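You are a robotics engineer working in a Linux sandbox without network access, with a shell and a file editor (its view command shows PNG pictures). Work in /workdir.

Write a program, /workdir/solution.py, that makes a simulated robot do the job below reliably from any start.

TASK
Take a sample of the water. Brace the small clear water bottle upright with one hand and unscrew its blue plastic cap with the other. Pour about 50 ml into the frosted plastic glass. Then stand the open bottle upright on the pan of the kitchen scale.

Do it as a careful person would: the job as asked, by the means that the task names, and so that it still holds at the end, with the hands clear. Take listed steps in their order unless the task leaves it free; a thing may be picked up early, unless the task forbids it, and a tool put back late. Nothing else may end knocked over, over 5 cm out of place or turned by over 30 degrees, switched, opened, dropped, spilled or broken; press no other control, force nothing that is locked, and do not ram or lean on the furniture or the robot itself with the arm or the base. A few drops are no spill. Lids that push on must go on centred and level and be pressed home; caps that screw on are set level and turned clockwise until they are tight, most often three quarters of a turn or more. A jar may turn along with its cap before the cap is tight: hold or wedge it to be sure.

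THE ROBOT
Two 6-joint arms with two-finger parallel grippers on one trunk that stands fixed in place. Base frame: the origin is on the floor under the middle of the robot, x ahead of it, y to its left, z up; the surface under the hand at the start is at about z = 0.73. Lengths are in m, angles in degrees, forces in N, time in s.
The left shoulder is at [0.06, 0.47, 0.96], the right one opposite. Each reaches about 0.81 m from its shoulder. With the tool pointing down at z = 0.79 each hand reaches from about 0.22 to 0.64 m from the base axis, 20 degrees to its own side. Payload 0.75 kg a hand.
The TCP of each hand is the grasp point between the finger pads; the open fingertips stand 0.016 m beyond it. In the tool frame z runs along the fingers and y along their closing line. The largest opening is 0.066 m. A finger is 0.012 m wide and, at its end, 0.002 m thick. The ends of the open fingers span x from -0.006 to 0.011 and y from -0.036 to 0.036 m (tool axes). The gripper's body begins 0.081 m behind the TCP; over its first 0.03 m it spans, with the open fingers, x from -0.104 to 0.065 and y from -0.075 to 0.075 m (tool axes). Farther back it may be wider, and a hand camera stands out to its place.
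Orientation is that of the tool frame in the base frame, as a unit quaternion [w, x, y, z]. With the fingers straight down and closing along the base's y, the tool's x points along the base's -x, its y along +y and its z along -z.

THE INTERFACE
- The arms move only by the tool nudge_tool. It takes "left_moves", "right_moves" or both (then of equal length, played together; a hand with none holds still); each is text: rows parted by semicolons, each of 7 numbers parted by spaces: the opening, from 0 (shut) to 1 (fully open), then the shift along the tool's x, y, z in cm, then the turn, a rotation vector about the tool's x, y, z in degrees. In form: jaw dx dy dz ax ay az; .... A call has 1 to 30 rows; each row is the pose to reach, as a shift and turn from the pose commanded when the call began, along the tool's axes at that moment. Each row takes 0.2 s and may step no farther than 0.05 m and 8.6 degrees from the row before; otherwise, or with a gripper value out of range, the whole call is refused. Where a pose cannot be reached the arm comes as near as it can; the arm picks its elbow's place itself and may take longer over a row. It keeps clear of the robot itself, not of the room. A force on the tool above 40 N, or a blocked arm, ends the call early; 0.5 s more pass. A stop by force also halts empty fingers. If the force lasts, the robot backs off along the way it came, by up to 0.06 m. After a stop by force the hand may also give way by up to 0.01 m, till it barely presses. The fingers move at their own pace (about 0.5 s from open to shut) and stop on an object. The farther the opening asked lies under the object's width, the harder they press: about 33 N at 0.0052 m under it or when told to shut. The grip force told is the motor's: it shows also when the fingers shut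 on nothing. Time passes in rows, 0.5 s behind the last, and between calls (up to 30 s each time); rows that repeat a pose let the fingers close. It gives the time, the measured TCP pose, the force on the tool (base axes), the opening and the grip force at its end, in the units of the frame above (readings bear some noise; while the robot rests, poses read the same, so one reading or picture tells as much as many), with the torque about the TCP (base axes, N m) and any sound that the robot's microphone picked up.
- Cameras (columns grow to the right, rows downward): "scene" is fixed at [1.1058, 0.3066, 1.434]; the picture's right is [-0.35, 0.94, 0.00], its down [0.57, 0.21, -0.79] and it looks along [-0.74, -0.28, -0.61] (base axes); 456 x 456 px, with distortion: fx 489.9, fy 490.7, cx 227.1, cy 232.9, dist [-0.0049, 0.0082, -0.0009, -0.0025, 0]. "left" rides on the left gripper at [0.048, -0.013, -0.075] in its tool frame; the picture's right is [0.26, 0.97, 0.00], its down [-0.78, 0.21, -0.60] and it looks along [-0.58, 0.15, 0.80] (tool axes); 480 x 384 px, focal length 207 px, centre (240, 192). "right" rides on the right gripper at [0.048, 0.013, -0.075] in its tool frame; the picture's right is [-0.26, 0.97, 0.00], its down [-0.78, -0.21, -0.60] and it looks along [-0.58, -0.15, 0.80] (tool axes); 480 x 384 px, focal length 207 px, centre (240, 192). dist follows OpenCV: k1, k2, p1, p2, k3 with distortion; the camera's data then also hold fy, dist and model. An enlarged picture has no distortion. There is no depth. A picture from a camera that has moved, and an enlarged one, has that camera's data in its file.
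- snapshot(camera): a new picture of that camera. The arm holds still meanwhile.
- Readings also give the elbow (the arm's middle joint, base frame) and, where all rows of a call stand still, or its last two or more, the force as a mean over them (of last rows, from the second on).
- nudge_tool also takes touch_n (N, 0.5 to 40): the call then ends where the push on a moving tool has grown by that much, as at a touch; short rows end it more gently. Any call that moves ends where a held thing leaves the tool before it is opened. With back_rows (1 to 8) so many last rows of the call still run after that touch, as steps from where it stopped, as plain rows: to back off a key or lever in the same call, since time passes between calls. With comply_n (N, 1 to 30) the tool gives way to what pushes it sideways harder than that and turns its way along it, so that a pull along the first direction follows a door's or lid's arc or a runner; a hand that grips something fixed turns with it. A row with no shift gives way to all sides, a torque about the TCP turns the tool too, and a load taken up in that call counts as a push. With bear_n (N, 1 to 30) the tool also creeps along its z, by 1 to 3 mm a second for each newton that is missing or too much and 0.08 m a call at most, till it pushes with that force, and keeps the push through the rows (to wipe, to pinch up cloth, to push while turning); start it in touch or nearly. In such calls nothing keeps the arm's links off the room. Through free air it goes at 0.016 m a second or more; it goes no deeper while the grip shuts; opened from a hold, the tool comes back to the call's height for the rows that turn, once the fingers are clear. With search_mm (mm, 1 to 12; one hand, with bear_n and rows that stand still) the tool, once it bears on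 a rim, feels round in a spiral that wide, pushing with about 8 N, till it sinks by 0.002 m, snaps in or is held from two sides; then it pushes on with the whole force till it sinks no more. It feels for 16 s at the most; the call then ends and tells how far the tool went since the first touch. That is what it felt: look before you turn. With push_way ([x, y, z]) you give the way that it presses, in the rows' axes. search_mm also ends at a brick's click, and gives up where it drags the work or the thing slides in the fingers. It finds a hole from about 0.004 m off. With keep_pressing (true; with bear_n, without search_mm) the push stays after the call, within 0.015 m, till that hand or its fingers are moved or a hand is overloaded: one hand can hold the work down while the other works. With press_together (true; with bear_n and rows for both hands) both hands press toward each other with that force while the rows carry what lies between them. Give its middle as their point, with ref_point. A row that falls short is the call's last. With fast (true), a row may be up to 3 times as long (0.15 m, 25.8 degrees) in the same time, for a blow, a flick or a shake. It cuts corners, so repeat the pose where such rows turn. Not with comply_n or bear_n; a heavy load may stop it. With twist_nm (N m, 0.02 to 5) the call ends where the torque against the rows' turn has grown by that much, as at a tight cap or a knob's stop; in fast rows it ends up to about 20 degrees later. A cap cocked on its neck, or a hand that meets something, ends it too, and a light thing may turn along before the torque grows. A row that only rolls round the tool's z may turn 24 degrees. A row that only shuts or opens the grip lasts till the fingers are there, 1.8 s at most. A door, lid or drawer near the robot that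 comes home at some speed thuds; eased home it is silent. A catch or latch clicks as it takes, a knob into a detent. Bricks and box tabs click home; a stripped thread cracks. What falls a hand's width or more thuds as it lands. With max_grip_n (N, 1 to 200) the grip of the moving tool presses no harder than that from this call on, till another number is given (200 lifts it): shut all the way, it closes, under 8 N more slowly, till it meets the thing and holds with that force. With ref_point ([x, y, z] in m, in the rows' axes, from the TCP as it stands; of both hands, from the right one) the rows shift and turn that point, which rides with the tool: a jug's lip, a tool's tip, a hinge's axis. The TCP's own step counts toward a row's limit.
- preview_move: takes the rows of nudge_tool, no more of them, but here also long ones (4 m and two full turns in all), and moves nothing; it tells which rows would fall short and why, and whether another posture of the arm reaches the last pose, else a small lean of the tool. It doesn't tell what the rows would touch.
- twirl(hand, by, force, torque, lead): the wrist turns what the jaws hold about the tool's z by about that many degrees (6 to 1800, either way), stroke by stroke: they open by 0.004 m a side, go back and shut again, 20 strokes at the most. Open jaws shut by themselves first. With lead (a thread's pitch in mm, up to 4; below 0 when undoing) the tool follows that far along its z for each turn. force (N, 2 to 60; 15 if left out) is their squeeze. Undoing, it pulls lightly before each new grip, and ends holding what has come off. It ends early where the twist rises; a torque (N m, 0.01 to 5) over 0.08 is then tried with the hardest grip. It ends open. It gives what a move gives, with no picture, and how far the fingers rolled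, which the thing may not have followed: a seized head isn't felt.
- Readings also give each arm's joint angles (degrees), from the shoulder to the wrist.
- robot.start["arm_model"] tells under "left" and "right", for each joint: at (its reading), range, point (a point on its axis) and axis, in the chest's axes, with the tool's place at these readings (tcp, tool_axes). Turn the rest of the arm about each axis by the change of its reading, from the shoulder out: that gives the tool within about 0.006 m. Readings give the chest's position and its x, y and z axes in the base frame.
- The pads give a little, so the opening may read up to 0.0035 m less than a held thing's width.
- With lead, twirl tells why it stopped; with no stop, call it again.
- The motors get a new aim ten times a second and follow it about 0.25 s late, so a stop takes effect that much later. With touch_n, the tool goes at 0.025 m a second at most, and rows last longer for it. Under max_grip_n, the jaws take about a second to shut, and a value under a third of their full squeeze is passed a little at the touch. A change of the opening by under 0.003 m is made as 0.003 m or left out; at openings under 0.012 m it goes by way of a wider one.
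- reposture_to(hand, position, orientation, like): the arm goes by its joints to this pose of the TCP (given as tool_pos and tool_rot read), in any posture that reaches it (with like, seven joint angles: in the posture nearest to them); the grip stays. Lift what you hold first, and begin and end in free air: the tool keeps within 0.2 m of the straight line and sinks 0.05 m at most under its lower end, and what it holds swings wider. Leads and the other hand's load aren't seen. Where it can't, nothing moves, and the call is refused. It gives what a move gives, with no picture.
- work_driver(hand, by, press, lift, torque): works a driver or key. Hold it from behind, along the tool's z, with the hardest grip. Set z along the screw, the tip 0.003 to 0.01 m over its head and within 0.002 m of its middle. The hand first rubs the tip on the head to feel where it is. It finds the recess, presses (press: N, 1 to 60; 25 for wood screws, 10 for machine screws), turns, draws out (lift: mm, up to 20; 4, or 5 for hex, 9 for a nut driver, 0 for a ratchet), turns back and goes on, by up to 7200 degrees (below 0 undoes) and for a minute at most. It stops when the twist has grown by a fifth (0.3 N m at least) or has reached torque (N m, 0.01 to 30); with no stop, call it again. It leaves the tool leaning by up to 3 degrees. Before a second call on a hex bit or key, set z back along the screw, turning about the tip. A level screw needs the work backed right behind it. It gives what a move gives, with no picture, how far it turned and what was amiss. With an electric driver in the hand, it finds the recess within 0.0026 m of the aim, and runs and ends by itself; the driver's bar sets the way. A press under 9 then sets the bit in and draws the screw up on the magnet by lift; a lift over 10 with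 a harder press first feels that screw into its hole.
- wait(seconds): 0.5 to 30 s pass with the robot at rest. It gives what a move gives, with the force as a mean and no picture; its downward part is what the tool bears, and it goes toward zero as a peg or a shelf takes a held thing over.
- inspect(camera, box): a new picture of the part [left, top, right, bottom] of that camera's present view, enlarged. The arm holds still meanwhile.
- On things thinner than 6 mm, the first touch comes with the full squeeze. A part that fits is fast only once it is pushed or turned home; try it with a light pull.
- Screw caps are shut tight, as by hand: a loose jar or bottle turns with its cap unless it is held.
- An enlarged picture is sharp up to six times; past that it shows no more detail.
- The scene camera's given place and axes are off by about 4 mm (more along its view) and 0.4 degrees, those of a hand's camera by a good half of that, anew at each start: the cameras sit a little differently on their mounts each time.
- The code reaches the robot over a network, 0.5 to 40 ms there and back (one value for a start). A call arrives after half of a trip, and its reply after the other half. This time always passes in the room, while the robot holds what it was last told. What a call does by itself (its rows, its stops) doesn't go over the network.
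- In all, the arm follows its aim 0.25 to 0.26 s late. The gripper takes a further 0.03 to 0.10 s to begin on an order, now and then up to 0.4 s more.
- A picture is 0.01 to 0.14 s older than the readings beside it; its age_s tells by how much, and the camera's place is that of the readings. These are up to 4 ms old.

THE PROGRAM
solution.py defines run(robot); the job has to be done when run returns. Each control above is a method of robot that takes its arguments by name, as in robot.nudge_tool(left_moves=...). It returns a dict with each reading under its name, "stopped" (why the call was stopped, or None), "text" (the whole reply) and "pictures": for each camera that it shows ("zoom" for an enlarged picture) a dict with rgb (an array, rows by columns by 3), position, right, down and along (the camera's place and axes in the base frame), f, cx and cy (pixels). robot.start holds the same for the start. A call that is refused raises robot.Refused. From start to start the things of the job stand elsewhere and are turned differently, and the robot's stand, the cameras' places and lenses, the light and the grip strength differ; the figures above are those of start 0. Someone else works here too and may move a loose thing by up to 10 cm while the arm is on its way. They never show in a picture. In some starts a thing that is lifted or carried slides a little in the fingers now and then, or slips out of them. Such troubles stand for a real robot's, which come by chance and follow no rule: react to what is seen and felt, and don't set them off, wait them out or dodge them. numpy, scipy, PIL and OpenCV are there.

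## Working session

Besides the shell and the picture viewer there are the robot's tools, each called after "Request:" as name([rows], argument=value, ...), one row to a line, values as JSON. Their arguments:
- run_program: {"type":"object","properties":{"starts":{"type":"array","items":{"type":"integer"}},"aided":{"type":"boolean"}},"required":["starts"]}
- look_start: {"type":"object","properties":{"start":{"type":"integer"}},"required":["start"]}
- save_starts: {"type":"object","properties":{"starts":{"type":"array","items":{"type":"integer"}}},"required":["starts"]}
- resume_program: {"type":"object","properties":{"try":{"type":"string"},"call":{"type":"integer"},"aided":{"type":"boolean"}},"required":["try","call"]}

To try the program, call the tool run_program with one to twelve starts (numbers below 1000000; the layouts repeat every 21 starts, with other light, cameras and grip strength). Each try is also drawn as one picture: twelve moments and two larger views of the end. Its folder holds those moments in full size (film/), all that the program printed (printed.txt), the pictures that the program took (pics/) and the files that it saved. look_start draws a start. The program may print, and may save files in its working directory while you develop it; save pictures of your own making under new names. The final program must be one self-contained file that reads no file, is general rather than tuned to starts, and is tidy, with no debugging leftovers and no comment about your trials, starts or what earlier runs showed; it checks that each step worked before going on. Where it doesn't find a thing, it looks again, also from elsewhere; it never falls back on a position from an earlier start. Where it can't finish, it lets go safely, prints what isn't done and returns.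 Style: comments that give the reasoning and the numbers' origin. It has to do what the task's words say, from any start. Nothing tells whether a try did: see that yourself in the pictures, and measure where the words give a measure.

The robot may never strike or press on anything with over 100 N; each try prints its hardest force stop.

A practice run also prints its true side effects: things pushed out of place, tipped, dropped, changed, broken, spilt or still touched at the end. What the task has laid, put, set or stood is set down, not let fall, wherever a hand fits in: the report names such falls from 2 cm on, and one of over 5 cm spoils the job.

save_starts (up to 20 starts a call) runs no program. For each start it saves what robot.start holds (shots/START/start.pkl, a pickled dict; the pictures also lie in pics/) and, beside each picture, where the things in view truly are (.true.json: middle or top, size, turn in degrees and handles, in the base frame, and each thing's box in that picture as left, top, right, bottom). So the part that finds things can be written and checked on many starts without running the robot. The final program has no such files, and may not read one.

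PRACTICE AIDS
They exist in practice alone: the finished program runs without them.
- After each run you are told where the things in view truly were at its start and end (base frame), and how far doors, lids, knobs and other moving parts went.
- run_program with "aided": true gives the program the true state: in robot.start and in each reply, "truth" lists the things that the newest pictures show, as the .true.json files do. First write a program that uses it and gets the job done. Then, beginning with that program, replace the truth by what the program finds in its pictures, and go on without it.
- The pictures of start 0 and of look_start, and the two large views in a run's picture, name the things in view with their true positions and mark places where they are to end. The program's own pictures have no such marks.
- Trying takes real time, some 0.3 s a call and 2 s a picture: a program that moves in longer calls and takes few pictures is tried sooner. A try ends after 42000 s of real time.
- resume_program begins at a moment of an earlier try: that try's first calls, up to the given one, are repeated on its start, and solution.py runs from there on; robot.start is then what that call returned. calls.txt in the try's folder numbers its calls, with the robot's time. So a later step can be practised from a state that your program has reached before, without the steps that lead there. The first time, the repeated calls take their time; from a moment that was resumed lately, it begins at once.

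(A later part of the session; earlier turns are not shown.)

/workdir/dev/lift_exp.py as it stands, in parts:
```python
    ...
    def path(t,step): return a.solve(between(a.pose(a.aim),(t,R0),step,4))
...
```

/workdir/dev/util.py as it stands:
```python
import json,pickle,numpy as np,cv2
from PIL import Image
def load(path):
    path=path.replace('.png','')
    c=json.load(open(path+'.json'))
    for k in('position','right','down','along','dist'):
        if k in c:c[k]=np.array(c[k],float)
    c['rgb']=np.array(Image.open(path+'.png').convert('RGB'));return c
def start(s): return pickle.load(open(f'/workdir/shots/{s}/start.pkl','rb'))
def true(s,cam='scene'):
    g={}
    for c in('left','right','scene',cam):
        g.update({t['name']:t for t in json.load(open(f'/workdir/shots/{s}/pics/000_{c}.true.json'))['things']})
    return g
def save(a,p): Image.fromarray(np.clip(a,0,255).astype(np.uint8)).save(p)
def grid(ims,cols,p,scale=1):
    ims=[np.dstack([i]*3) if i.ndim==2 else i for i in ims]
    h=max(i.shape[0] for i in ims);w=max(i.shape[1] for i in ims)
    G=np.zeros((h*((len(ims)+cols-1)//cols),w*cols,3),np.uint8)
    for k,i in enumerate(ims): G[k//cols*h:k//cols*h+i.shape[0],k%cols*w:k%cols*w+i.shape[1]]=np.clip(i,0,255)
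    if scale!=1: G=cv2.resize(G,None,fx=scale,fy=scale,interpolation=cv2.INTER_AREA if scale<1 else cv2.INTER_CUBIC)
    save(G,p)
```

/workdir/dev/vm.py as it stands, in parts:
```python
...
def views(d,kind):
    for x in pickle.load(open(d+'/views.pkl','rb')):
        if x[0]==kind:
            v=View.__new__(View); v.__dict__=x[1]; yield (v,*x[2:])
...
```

```bash
cd /workdir; cat src/b_see.py src/d_cal.py
```

```text
# ---------------------------------------------------------------------------------- seeing

DARK = np.log(50)  # in log green: the robot is darker than this, the table is lighter even in shade


class View:
    """A picture as a pinhole camera sees it, with that camera's place and axes."""

    def __init__(self, picture, camera=None):
        self.camera, self.joints, self.age = camera, None, picture.get("age_s", 0.0)
        self.rgb, self.f = np.asarray(picture["rgb"]), picture["f"]
        self.centre = np.array([picture["cx"], picture["cy"]])
        if picture.get("dist") is not None:
            cx, cy = self.centre
            lens = np.array([[self.f, 0, cx], [0, picture["fy"], cy], [0, 0, 1]])
            ideal = np.array([[self.f, 0, cx], [0, self.f, cy], [0, 0, 1]])
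            self.rgb = cv2.undistort(self.rgb, lens, np.array(picture["dist"]), None, ideal)
        self.size = np.array(self.rgb.shape[1::-1])
        # As the robot reports them; Calibration.correct puts the true ones beside them.
        self.read_position = self.position = np.array(picture["position"], float)
        self.read_axes = self.axes = np.column_stack([picture[k] for k in ("right", "down", "along")])

    def depth(self, points):
        return (points - self.position) @ self.axes[:, 2]

    def project(self, points):
        local = (points - self.position) @ self.axes
        return self.centre + self.f * local[..., :2] / np.maximum(local[..., 2:], 1e-4)

    def ray(self, pixel):
        """The line of sight through a pixel, scaled to a depth of 1."""
        return self.axes @ np.append((pixel - self.centre) / self.f, 1.0)

    def shows(self, points):
        pixels = self.project(points)
        return np.all((pixels > 1) & (pixels < self.size - 1), axis=-1)

    def logs(self, blur=0.7):
        """Log colour, in which shade and exposure only add a constant."""
        return np.log(cv2.GaussianBlur(self.rgb.astype(np.float32), (0, 0), blur) + 6)


def sample(image, pixels):
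    """The image at a 2-D array of pixel positions; a pixel's middle lies at a half."""
    return cv2.remap(image, np.float32(pixels - 0.5), None, cv2.INTER_LINEAR,
                     borderMode=cv2.BORDER_REPLICATE)


def peaks(score, count, apart):
    """Indices of the highest separate maxima of a map."""
    highest = cv2.dilate(score, np.ones((apart, apart), np.uint8))
    found = np.argwhere((score >= highest) & (score > 0))
    return found[np.argsort(-score[tuple(found.T)])[:count]]


def cylinder_outline(sight, radius, height):
    """The outline of an upright cylinder that is seen along sight, as offsets from its middle.

    The underside is left out, because the bottle hides it.
    """
    spread = np.degrees(np.arccos(min(1.0, radius / max(np.hypot(*sight[:2]), 1e-6))))  # of the visible wall
    back = 360 - spread if -sight[2] > height / 2 else -spread  # round the far rim if the top shows
    near, top = np.linspace(-spread, spread, 40), np.linspace(spread, back, 80)
    angles = np.radians(azimuth_of(-sight) + np.append(near, top))
    return np.column_stack([radius * np.cos(angles), radius * np.sin(angles),
                            np.repeat([-height / 2, height / 2], [len(near), len(top)])])


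def fit_outline(view, image, outline, point, response, floor):
    """Shift a known closed outline in space till it lies on the picture's edges.

    response turns colour profiles across the outline into edge strengths. The outline's apparent
    size gives its distance. Returns its place and the share of it that was found.
    """
    closed = np.vstack([outline, outline[:1]])
    run = np.append(0, np.cumsum(np.linalg.norm(np.diff(view.project(point + closed), axis=0), axis=1)))
    outline = np.column_stack([np.interp(np.linspace(0, run[-1], 48, endpoint=False), run, c) for c in closed.T])
    for reach in (0.35, 0.2, 0.12):  # in half widths of the outline, as the fit closes in
        pixels = view.project(point + outline)
        radius = np.ptp(pixels, axis=0).max() / 2
        if not 3 < radius < view.size.max():
            return point, 0.0
        normals = unit(np.roll(pixels, 1, axis=0) - np.roll(pixels, -1, axis=0)) @ [[0, 1], [-1, 0]]
        normals *= np.sign(np.sum(normals * (pixels - pixels.mean(axis=0))))  # outward
        step = max(0.35, radius / 80)
        count = int(max(reach * radius, 2.0) / step)
        width = int(round(max(0.07 * radius, 1.4) / step))  # of a blurred edge, in steps
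        offsets = np.arange(-count - width, count + width + 1) * step
        profiles = sample(image, pixels[:, None] + normals[:, None] * offsets[:, None])
        strength = response(profiles[:, :-2 * width], profiles[:, width:-width], profiles[:, 2 * width:])
        strength = cv2.GaussianBlur(strength, (0, 1), width / 2)
        found = (strength.max(axis=1) > floor) & view.shows(point + outline)
        if found.sum() < 12:
            return point, 0.0
        edges = np.sum(pixels * normals, axis=1) + offsets[width + strength.argmax(axis=1)]
        slack = max(0.5, 0.025 * radius)

        def misses(place):
            return (np.sum(view.project(place + outline) * normals, axis=1) - edges)[found]

        point = least_squares(misses, point, x_scale=1e-3, loss="cauchy", f_scale=slack, max_nfev=15).x
    return point, np.sum(np.abs(misses(point)) < 1.5 * slack) / len(outline)


def cap_colour(view):
    """How much each pixel is of the cap's sky blue, from 0 to 0.7.

    In log colour the cap has 0.55 to 1.1 more blue than red, and green lies about two thirds of
    the way up to blue. The label is paler; other blue things have far less green. Where bright
    light clips the blue, the green stands in for it.
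    """
    red, green, blue = np.moveaxis(view.logs(), 2, 0)
    depth = np.maximum(blue - red, (green - red) / 0.64 * (blue > np.log(230)))
    return np.clip(depth - 2.5 * np.abs(green - red - 0.64 * depth), 0, 0.7) * (blue > np.log(70))


def guess_cap(view, middle, half):
    """Rough places of cap-sized patches of the cap's colour, the bluest first."""
    colour = cap_colour(view)
    for floor in (0.5, 0.35, 0.24):
        mask = cv2.morphologyEx(np.uint8(colour > floor), cv2.MORPH_OPEN, np.ones((3, 3), np.uint8))
        _, _, stats, centres = cv2.connectedComponentsWithStats(mask)
        for index in 1 + np.argsort(-stats[1:, cv2.CC_STAT_AREA])[:12]:
            area, ray = stats[index, cv2.CC_STAT_AREA], view.ray(centres[index] + 0.5)
            # The cap shows about 7 cm2, which tells a patch's distance roughly. From high above,
            # or from below, where the bottle hides half of it, its level tells that better.
            sight = ray * view.f * np.sqrt(7e-4 / area)
            drop = LEVEL["cap"] - view.position[2]
            if area > 20 and abs(sight[2] - drop) < 0.03 + 0.5 * abs(drop):
                yield view.position + (sight if -0.3 < drop < 0.08 else sight * drop / sight[2])


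def fit_cap(view, guess):
    def edge(inner, _, outer):
        """A change of colour, weighted by how much it leads out of the cap's blue."""
        change = np.minimum(np.linalg.norm(inner[..., :3] - outer[..., :3], axis=-1), 1.2)
        return change * np.minimum(inner[..., 3] / 0.25, 1) * (1 - np.minimum(outer[..., 3] / 0.35, 0.75))

    image = np.dstack([view.logs(), np.float32(cap_colour(view))])
    return fit_outline(view, image, cylinder_outline(guess - view.position, CAP_RADIUS, CAP_HEIGHT), guess, edge, 0.04)


def fit_label(view, guess):
    def edge(inner, _, outer):
        return np.minimum(np.linalg.norm(inner - outer, axis=-1), 0.8)

    outline = cylinder_outline(guess - view.position, LABEL_RADIUS, LABEL_HEIGHT)
    return fit_outline(view, view.logs(), outline, guess, edge, 0.08)


def match_mouth(view, guess, axis):
    """The middle of the open bottle's mouth, within 25 mm of a guess, and a score up to 1.

    Clear plastic has no colour of its own, so only the direction of edges counts: along the mouth
    and the flange below it. Squaring the gradient as a complex number drops its sign, and edges
    that run any other way cancel out.
    """
    logs = view.logs(1.2)
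    grain = np.sum((cv2.Sobel(logs, -1, 1, 0) + 1j * cv2.Sobel(logs, -1, 0, 1)) ** 2, axis=2)
    grain /= np.abs(grain) + 0.03  # faint edges count fully, the camera's noise does not
    rings = np.stack([ring(MOUTH_RADIUS, 0.0, 64), ring(FLANGE_RADIUS, FLANGE_HEIGHT - BOTTLE_HEIGHT, 64)])
    rings = Rotation.align_vectors([axis], [UP])[0].apply(rings.reshape(-1, 3)).reshape(rings.shape)
    pixel, depth = view.project(guess), view.depth(guess)
    reach = int(0.025 * view.f / depth)
    grain, best = np.pad(grain, 3 * reach), (guess, 0.0)
    for size in (0.95, 1.0, 1.05):
        outline = pixel + size * (view.project(guess + rings) - pixel)
        normals = unit(np.roll(outline, 1, axis=1) - np.roll(outline, -1, axis=1)) @ [1j, -1]
        score = sum((grain[y:y + 2 * reach + 1, x:x + 2 * reach + 1] / normal ** 2).real for (x, y), normal in
                    zip(np.int32(outline.reshape(-1, 2)) + 2 * reach, normals.ravel())) / normals.size
        # The bottle's ribs score up to 0.3 and the mouth 0.35 to 0.7, so each cm from the guess costs 0.08.
        score -= 8 * depth / view.f * np.hypot(*np.ogrid[-reach:reach + 1, -reach:reach + 1])
        if score.max() > best[1]:
            shift = np.array(np.unravel_index(np.argmax(score), score.shape))[::-1] - reach
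            best = (view.position + depth * view.ray(pixel + shift), score.max())
    return best


def guess_glass(view, middle, half):
    """Rough places of thin bright rings of the rim's size, the clearest first.

    The rim is the one part of the frosted glass that shows in any light, and best in blue, where
    the yellow wood behind it is darkest.
    """
    cell = 0.0015
    grid = level_grid(middle, half + 0.04, LEVEL["glass"], cell)
    pixels_per_m = view.f / max(view.depth(grid[len(grid) // 2, grid.shape[1] // 2]), 0.15)
    width = 2 * int(max(1.0, 0.003 * pixels_per_m)) + 1  # about 6 mm, three times the rim's
    ridges = cv2.morphologyEx(view.logs(max(0.6, 0.0004 * pixels_per_m))[..., 2],
                              cv2.MORPH_TOPHAT, np.ones((width, width), np.uint8))
    plan = sample(np.minimum(ridges, 0.12), view.project(grid)) * view.shows(grid)
    x, y = np.mgrid[-28:29, -28:29] * cell
    score = np.zeros(plan.shape, np.float32)
    for radius in GLASS_RIM_RADIUS * np.array([0.92, 1.0, 1.08]):  # a hand's height may be off
        off = np.hypot(x, y) - radius
        on, beside = np.exp(-(off / 0.0016) ** 2), np.exp(-((np.abs(off) - 0.006) / 0.002) ** 2)
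        score = np.maximum(score, cv2.filter2D(plan, -1, on / on.sum() - beside / beside.sum()))
    return [grid[tuple(index)] for index in peaks(score, 6, 15)]


def fit_glass(view, guess):
    def ridge(inner, on, outer):
        """Brighter than both sides, or on a glare at least brighter than the darker one."""
        return np.minimum(on - 0.7 * np.maximum(inner, outer) - 0.3 * np.minimum(inner, outer), 0.3)

    logs = view.logs()
    rim, share = fit_outline(view, logs[..., 2], ring(GLASS_RIM_RADIUS, count=96), guess, ridge, 0.02)
    # The frosted wall is light from any side, unlike dark things whose glints happen to form a ring.
    inside = sample(logs[..., 1], view.project(rim + ring(0.7 * GLASS_RIM_RADIUS))[None])
    return rim, share * (np.median(inside) > DARK)


def table_colours(view, grid):
    """For points of a level plane: log colour, warmth (wood 1, grey 0) and whether they show."""
    logs = sample(view.logs(), view.project(grid))
    warmth = logs[..., 0] - logs[..., 2]
    seen = view.shows(grid) & (logs[..., 1] > DARK)
    wood = seen & (warmth > 0.3)
    return logs, warmth / (np.median(warmth[wood]) if wood.any() else 0.7), seen


def match_scale(view, middle, half=0.04):
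    """The pan's middle and a score: a grey oblong amid wood, with display and button at one end.

    The steel mirrors the room and looks anything from slate to white, so only its lack of colour
    counts. The display has 0.06 more log green than the steel, unless glare washes it out; the
    button is black in any light.
    """
    cell = 0.004
    grid = level_grid(middle, half + 0.14, LEVEL["scale"], cell)
    logs, warmth, seen = table_colours(view, grid)
    grey = np.float32(np.clip(3.5 * (0.45 - warmth), -1, 1) * seen)
    green = np.float32(np.clip(logs @ [-0.5, 1, -0.5], -0.06, 0.12) * (grey > 0.5))
    dark = cv2.morphologyEx(logs[..., 1], cv2.MORPH_BLACKHAT, np.ones((7, 7), np.uint8))
    dark = np.float32(np.minimum(dark, 0.5) * view.shows(grid))
    x, y = np.mgrid[-40:41, -40:41] * cell

    def contrast(image, on, off):
        return cv2.filter2D(image, -1, on / on.sum() - off / off.sum())

    best = (middle, 0.0)
    for yaw in range(0, 360, 6):
        way = heading(yaw)  # from the display toward the pan
        along, across = x * way[0] + y * way[1], x * way[1] - y * way[0]
        outside = np.maximum(np.abs(along) - SCALE_LENGTH / 2, np.abs(across) - SCALE_WIDTH / 2)
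        # Display (60 x 24 mm) and button (18 mm, 55 mm to its side) lie 87 mm from the middle.
        display = (np.abs(along + 0.087) < 0.012) & (np.abs(across) < 0.03)
        button = np.hypot(along + 0.087, across - 0.055) < 0.009
        steel = (outside < -0.005) & (along > -0.065) & (along < -0.03)
        outline = contrast(grey, (outside < 0) & (outside > -0.025), (outside > 0.004) & (outside < 0.025))
        marks = contrast(green, display, steel) / 0.07 + contrast(dark, button, steel) / 0.7
        score = outline / 2 * np.clip(0.3 + marks, 0, 1)
        index = np.unravel_index(np.argmax(score), score.shape)
        if score[index] > best[1]:
            best = (grid[index] + PAN_SHIFT * way, score[index])
    return best


def guess_scale(view, middle, half):
    pan, score = match_scale(view, middle, half)
    return [pan] if score > 0.2 else []


GUESS = {"cap": guess_cap, "glass": guess_glass, "scale": guess_scale}
FIT = {"cap": fit_cap, "glass": fit_glass, "scale": match_scale}


def find(view, thing, middle, half):
    """Where a close view shows the thing, within half of middle on the table; or None."""
    best, best_score = None, 0.5  # at least half of the outline has to show
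    for guess in GUESS[thing](view, middle, half):
        point, score = FIT[thing](view, guess)
        # A look-alike of another size comes out at the wrong height. Allowed are 25 mm for a hand
        # that is not yet calibrated and 6% for the apparent size.
        slack = 0.06 * np.abs(point - view.position)
        if score > best_score and np.all(np.abs(point - np.append(middle[:2], LEVEL[thing]))
                                         < slack + [half, half, 0.025]):
            best, best_score = point, score
    return best


# ---------------------------------------------------------------------------------- calibration

# A hand lies up to 3 cm and 7 degrees from where it is read. That comes down to a few constants,
# whose usual sizes are: six joint zeros, the tilt (2) and shift (3) of the arm's foot, and the
# shift (3) and turn (3) of its camera on the mount. The scene camera has only a shift and a turn.
ARM_SPREAD = np.array([*np.radians([1.3, 0.5, 0.8, 3.0, 1.8, 1.5, 0.3, 0.3]), 0.005, 0.005, 0.0015,
                       *[0.0023] * 3, *np.radians([0.25] * 3)])
SCENE_SPREAD = np.array([*[0.005] * 3, *np.radians([0.4] * 3)])
FINGERTIP = np.array([0.007, 0.0337, 0.016])  # the corner of an open finger that the camera sees


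def sighting_weights(sight, across, along):
    """The matrix that turns a sighting's miss into standard deviations."""
    lengthwise = np.outer(unit(sight), unit(sight))
    return (np.eye(3) - lengthwise) / across + lengthwise / along


class Calibration:
    """Finds the errors of arms and cameras, and the things' places, from all sightings together.

    The unknowns are one vector: both arms' errors, the scene camera's, and a place for each
    spot at which a thing has stood.
    """

    def __init__(self, arms):
        self.arms = arms
        self.spread = np.concatenate([ARM_SPREAD, ARM_SPREAD, SCENE_SPREAD])
        self.prior, self.state = np.zeros(len(self.spread)), np.zeros(len(self.spread))
        self.covariance = np.diag(self.spread ** 2)
        size = len(ARM_SPREAD)
        self.part = {"left": slice(0, size), "right": slice(size, 2 * size), "scene": slice(2 * size, len(self.spread))}
        self.spots, self.sightings = {}, []

    def where(self, thing):
        return self.state[self.spots[thing]].copy()

    def camera(self, name, joints, read_position):
        """The turn that corrects a camera's axes, its true place, and how that depends on the errors.

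        The last is a function that gives, for a point fixed to the camera, its shift by each error.
        """
        error, eye3 = self.state[self.part[name]], np.eye(3)
        if name == "scene":
            eye = read_position + error[:3]
            return rotation(error[3:]), eye, lambda point: np.vstack([eye3, np.cross(eye3, point - eye)]).T
        arm = self.arms[name]
        read_place, read_axes = arm.chain(joints)[:2]
        place, axes, spins, pivots = arm.chain(joints, error)
        eye = place + axes @ ((read_position - read_place) @ read_axes + error[11:14])
        return axes @ rotation(error[14:]) @ read_axes.T, eye, lambda point: np.vstack([
            np.cross(spins, point - pivots), np.cross(eye3[:2], point - arm.shoulder), eye3,
            axes.T, np.cross(axes.T, point - eye)]).T

    def correct(self, view):
        turn, view.position, _ = self.camera(view.camera, view.joints, view.read_position)
        view.axes = turn @ view.read_axes
        return view

    def weigh(self, sighting):
        """A sighting's miss in standard deviations, and its derivative by the unknowns."""
        name, joints, read_position, sight, spot, noise = sighting
        turn, eye, sensitivity = self.camera(name, joints, read_position)
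        seen, jacobian = eye + turn @ sight, np.zeros((3, len(self.state)))
        jacobian[:, self.part[name]] = sensitivity(seen)
        if isinstance(spot, slice):
            target, jacobian[:, spot] = self.state[spot], -np.eye(3)
        else:  # a point of the hand itself, which tells of the camera's mount alone
            place, axes = self.arms[name].pose(joints)
            target, jacobian[:, self.part[name].start:self.part[name].stop - 6] = place + axes @ spot, 0.0
        weights = sighting_weights(turn @ sight, *noise)
        return weights @ (seen - target), weights @ jacobian

    def sighting(self, view, point, spot):
        """Bearings are good to about 0.2 degree, and distances, from apparent size, to 1.5%."""
        sight = view.read_axes @ ((point - view.position) @ view.axes)
        distance = np.linalg.norm(sight)
        across = np.hypot(0.0003, (0.001 if view.camera == "scene" else 0.0035) * distance)
        return view.camera, view.joints, view.read_position, sight, spot, (across, np.hypot(0.002, 0.015 * distance))

    def new_spot(self, thing, point):
        """From here on the thing stands elsewhere; only its level is known, to 1.5 mm."""
        self.spots[thing] = slice(len(self.state), len(self.state) + 3)
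        point = np.append(point[:2], LEVEL[thing])
        self.prior, self.state = np.append(self.prior, point), np.append(self.state, point)
        self.spread = np.append(self.spread, [0.1, 0.1, 0.0015])
        self.solve()

    def add(self, view, thing, point):
        """Take in a sighting. One that misses by five standard deviations means the thing has moved."""
        moved = thing not in self.spots
        if not moved:
            miss, jacobian = self.weigh(self.sighting(view, point, self.spots[thing]))
            moved = miss @ np.linalg.solve(np.eye(3) + jacobian @ self.covariance @ jacobian.T, miss) > 25
        if moved:
            self.new_spot(thing, point)
        self.sightings.append(self.sighting(view, point, self.spots[thing]))
        self.solve()

    def add_fingertips(self, view):
        """Sight the open fingers' corners: the bottle leaves them only 2 mm on either side."""
        place, axes = self.arms[view.camera].pose(view.joints)
        _, patches = cv2.connectedComponents(cv2.morphologyEx(
            np.uint8(view.rgb.max(axis=2) < 85), cv2.MORPH_OPEN, np.ones((2, 2), np.uint8)))
        for side in ([1, 1, 1], [1, -1, 1]):
            corner, beyond, inside = (view.project(place + axes @ ((FINGERTIP + off) * side)) for off in (
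                np.zeros(3), [0.001, -0.0005, 0.001], [-0.003, 0.005, -0.012]))
            finger = patches[int(inside[1]), int(inside[0])]
            pixels = np.argwhere(patches == finger)[:, ::-1] + 0.5
            pixels = pixels[np.abs(pixels - corner).max(axis=1) < 25]
            if finger and len(pixels):
                tip = pixels[np.argmax(pixels @ (beyond - corner))]
                if np.linalg.norm(tip - corner) < 14:  # three times what the mount is usually off
                    seen = view.position + view.ray(tip) * view.depth(place + axes @ (FINGERTIP * side))
                    self.sightings.append((*self.sighting(view, seen, FINGERTIP * side)[:5], (0.0005, 0.02)))
        self.solve()

    def solve(self):
        """Gauss-Newton; after the first round, sightings that do not fit lose their weight."""
        for round_number in range(3):
            normal, pull = np.diag(self.spread ** -2.0), (self.prior - self.state) / self.spread ** 2
            for sighting in self.sightings:
                miss, jacobian = self.weigh(sighting)
                new = round_number == 0 and sighting is self.sightings[-1]
                weight = 1.0 if new else 1 / (1 + miss @ miss / 12)
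                normal += weight * jacobian.T @ jacobian
                pull -= weight * jacobian.T @ miss
            self.covariance = np.linalg.inv(normal)
            self.state = self.state + self.covariance @ pull
            for name, arm in self.arms.items():
                arm.error = self.state[self.part[name]]

    def worth(self, arm, joints, things):
        """How much sightings of these things from this posture would tell, in nats."""
        place, axes = arm.chain(joints)[:2]
        turn, eye, _ = self.camera(arm.side, joints, place + axes @ arm.eye)
        rows = [np.zeros((0, len(self.state)))]
        for thing in things:
            sight = turn.T @ (self.where(thing) - eye)
            noise = np.linalg.norm(sight) * np.array([0.0035, 0.015])
            rows.append(self.weigh((arm.side, joints, place + axes @ arm.eye, sight, self.spots[thing], noise))[1])
        jacobian = np.vstack(rows)
        return np.linalg.slogdet(np.eye(len(jacobian)) + jacobian @ self.covariance @ jacobian.T)[1] / 2
```

```bash
cd /workdir; ls runs | tail -30; cat dev/vm.py | head -30; nproc; python dev/t31.py 'runs/029*' 2>&1 | cut -c1-1200
```

```text
018_start1
019_start7
020_start1
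020_start12
020_start26
020_start7
021_start0
021_start1
021_start26
021_start7
022_start1
022_start2
022_start26
022_start7
023_start2
023_start3
024_start2
025_start2
026_start2
027_start2
027_start4
027_start5
027_start6
028_start4
029_start10
029_start11
029_start13
029_start4
029_start8
029_start9
import sys,glob,pickle; sys.path.insert(0,'dev')
from main import *
from util import grid
def views(d,kind):
    for x in pickle.load(open(d+'/views.pkl','rb')):
        if x[0]==kind:
            v=View.__new__(View); v.__dict__=x[1]; yield (v,*x[2:])
def draw(im,px,c,r=1):
    for p in px.reshape(-1,2): cv2.circle(im,tuple(np.int32(p)),r,c,-1)
if __name__=='__main__':
    ims=[]
    for d in sys.argv[2:]:
        L=list(views(d,'mouth'))
        for i in eval(sys.argv[1]):
            v,g,a,_=L[i]; p,s=match_mouth(v,g,a); im=v.rgb.copy()
            R=Rotation.align_vectors([a],[UP])[0]
            draw(im,v.project(p+R.apply(np.vstack([ring(MOUTH_RADIUS,0,12),ring(FLANGE_RADIUS,-.015,12)]))),(255,0,0)); draw(im,v.project(g),(0,255,0),3)
            c=np.int32(v.project(g)); im=np.pad(im,((150,150),(150,150),(0,0)))[c[1]+20:c[1]+280,c[0]+20:c[0]+280].copy()
            cv2.putText(im,'%s %d %.0fdeg %.2f'%(d[14:],i,np.degrees(np.arccos(a[2])),s),(5,20),0,.6,(255,255,0),2); ims.append(im)
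    grid(ims,len(eval(sys.argv[1])),'/tmp/m.png',1.1)
2
runs/029_start10 0.13s 
  REF | [1] 1,-1,2 s0.86/0.28 (0,-0,0 t0) | [2] 0,-1,-2 s0.83/0.26 (0,-1,-1 t1)
runs/029_start11 0.14s 
  REF | [1] 0,0,0 s0.89/0.31 (-0,0,0 t0) | [5] 0,1,-4 s0.27/0.24 (-24,-3,2 t0) | [6] -7,-3,-3 s0.27/0.26 (-24,-5,-4 t3) | [7] -1,-2,-3 s0.27/0.26 (-24,-5,-4 t3) | [8] -16,-5,8 s0.25/0.13 (-24,-5,-3 t4) | [26] -16,-8,3 s0.24/0.10 (-24,-5,-3 t)
runs/029_start13 0.14s 
  REF | [1] 0,0,0 s0.92/0.36 (0,-0,0 t0)
runs/029_start4 0.14s 
  REF | [1] -0,-0,0 s0.85/0.30 (0,-0,1 t0) | [2] 30,2,-8 s0.19/0.16 (29,2,-9 t8) | 
  REF | [4] 0,0,0 s0.97/0.32 (0,-0,-0 t0) | [7] 2,-4,-4 s0.22/0.18 (3,-4,-4 t3) | [11] 2,-4,-4 s0.20/0.15 (3,-4,-4 t) | [12] 2,-4,-4 s0.21/0.17 (-6,-6,-3 t) | [13] 2,-4,-4 s0.21/0.16 (-7,-6,-5 t) | [18] -6,-9,-12 s0.19/0.19 (4,-6,-11 t) | [19] 3,-5,-10 s0.19/0.17 (4,-6,-10 t3) | [20] 3,-6,-12 s0.19/0.18 (4,-6,-11 t1) | [21] 2,-5,-12 s0.19/0.16 (5,-6,-10 t1) | [22] 3,-5,-10 s0.19/0.15 (-12,-11,-6 t1) | [24] 3,-5,-10 s0.20/0.17 (-12,-11,-6 t3) | [25] 3,-5,-10 s0.20/0.17 (4,-6,-11 t3) | 
  REF | [26] 0,0,0 s0.97/0.28 (0,-0,0 t0)
runs/029_start8 0.15s 
  REF | [1] 0,0,2 s0.87/0.29 (0,-0,1 t1) | [3] -1,-1,6 s0.46/0.36 (-1,-1,7 t0) | [5] -5,-1,4 s0.35/0.33 (-5,-2,5 t0) | [6] -5,-1,4 s0.36/0.33 (-5,-1,6 t0) | [7] 1,0,-2 s0.34/0.26 (-8,-2,5 t0) | [10] -14,-4,-4 s0.40/0.27 (-13,-5,-3 t4) | [12] 2,-2,2 s0.31/0.24 (- t0)
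runs/029_start9 0.14s 
  REF | [1] 0,0,0 s0.93/0.39 (0,-0,1 t0) | 
  REF | [4] 0,0,0 s0.97/0.37 (-0,0,-0 t1) | [7] 5,-3,-6 s0.33/0.30 (5,-3,-6 t3) | [8] 6,-3,-3 s0.31/0.20 (-4,-5,-5 t) | [12] 5,-3,-6 s0.27/0.19 (6,-3,-4 t) | [15] 4,-2,-6 s0.20/0.18 (7,-3,-4 t) | [16] 5,-3,-6 s0.22/0.18 (-4,-5,-5 t) | [17] 9,-2,-6 s0.22/0.16 (9,-3,-7 t) | [19] 10,-2,-4 s0.21/0.17 (11,-2,-2 t) | [36] 0,-4,-4 s0.30/0.26 (-0,-4,-5 t0) | [37] 9,-2,-6 s0.23/0.17 (2,-3,-1 t1)
score pct [18.3 19.3 37.3] margin [ 0.3  3.1 21.8]
```

```bash
cd /workdir; cat > dev/t32.py <<'E'
import sys; sys.path.insert(0,'dev')
from vm import *
ims=[]
for d,idx in eval(sys.argv[1]):
    L=list(views('runs/'+d,'hold'))
    for i in idx:
        v,m,a,t=L[i]; im=v.rgb.copy(); cv2.putText(im,'%s %d'%(d,i),(5,20),0,.6,(255,0,0),2); ims.append(im)
grid(ims,int(sys.argv[2]),'/tmp/m.png',float(sys.argv[3]))
E
python dev/t32.py "[('029_start11',[0,4,5,8]),('029_start9',[4,5,8,20])]" 4 0.95; grep -n "HELD" runs/029_start11/log.txt | head -12 | cut -c1-220
```

```text
105:HELD # 111 gap 0.0516 marks 419 band -58.6 SLIPPED change [-0.3  0.1] [0.1 0.6] true-believed in tool [57.9 -4.1  4.3] tilt 0 believed 0.3
107:HELD # 112 gap 0.0516 marks 419 band -58.5 SLIPPED change [-0.3  0.1] [0.  0.6] true-believed in tool [66.6 -4.1  4.3] tilt 0 believed 0.3
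119:HELD # 121 gap 0.0516 marks 419 band -70.7 SLIPPED change [-13.4  -2. ] [1.1 5.2] true-believed in tool [67.1 -3.9  2.8] tilt 1 believed 3.5
121:HELD # 122 gap 0.0516 marks 419 band -70.7 SLIPPED change [-13.3  -1.9] [1.4 5.1] true-believed in tool [69.1 -3.9  2.8] tilt 1 believed 3.5
142:HELD # 132 gap 0.0516 marks 419 band 0.0 firm change [-24.4  -2.9] [2. 5.] true-believed in tool [-13.   -3.5   2.6] tilt 0 believed 3.5
150:HELD # 137 gap 0.0513 marks 419 band 0.0 firm change [-23.6  -5.3] [-3.6  3.6] true-believed in tool [-22.9  -3.2   0.1] tilt 3 believed 0.1
156:HELD # 141 gap 0.0513 marks 419 band 0.0 firm change [-23.6  -5.3] [-3.6  3.6] true-believed in tool [-25.6  -3.7  -0.6] tilt 3 believed 0.4
169:HELD # 148 gap 0.0513 marks 419 band 0.0 firm change [-23.7  -5. ] [-3.3  3.2] true-believed in tool [-23.4  -5.3  -2.6] tilt 4 believed 0.9
173:HELD # 151 gap 0.0513 marks 419 band 0.0 firm change [-23.5  -4.9] [-2.8  3.3] true-believed in tool [-27.2  -4.8  -3.6] tilt 38 believed 39.7
177:HELD # 155 gap 0.0513 marks 419 band 0.0 firm change [-23.7  -5. ] [-3.2  3.3] true-believed in tool [-26.9  -4.2  -3.8] tilt 41 believed 41.8
181:HELD # 159 gap 0.0513 marks 419 band 0.0 firm change [-23.4  -5. ] [-3.   3.3] true-believed in tool [-26.7  -4.6  -3.6] tilt 43 believed 44.0
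185:HELD # 163 gap 0.0513 marks 419 band 0.0 firm change [-23.6  -5.1] [-3.4  3.3] true-believed in tool [-26.8  -3.8  -3.7] tilt 45 believed 46.0
```

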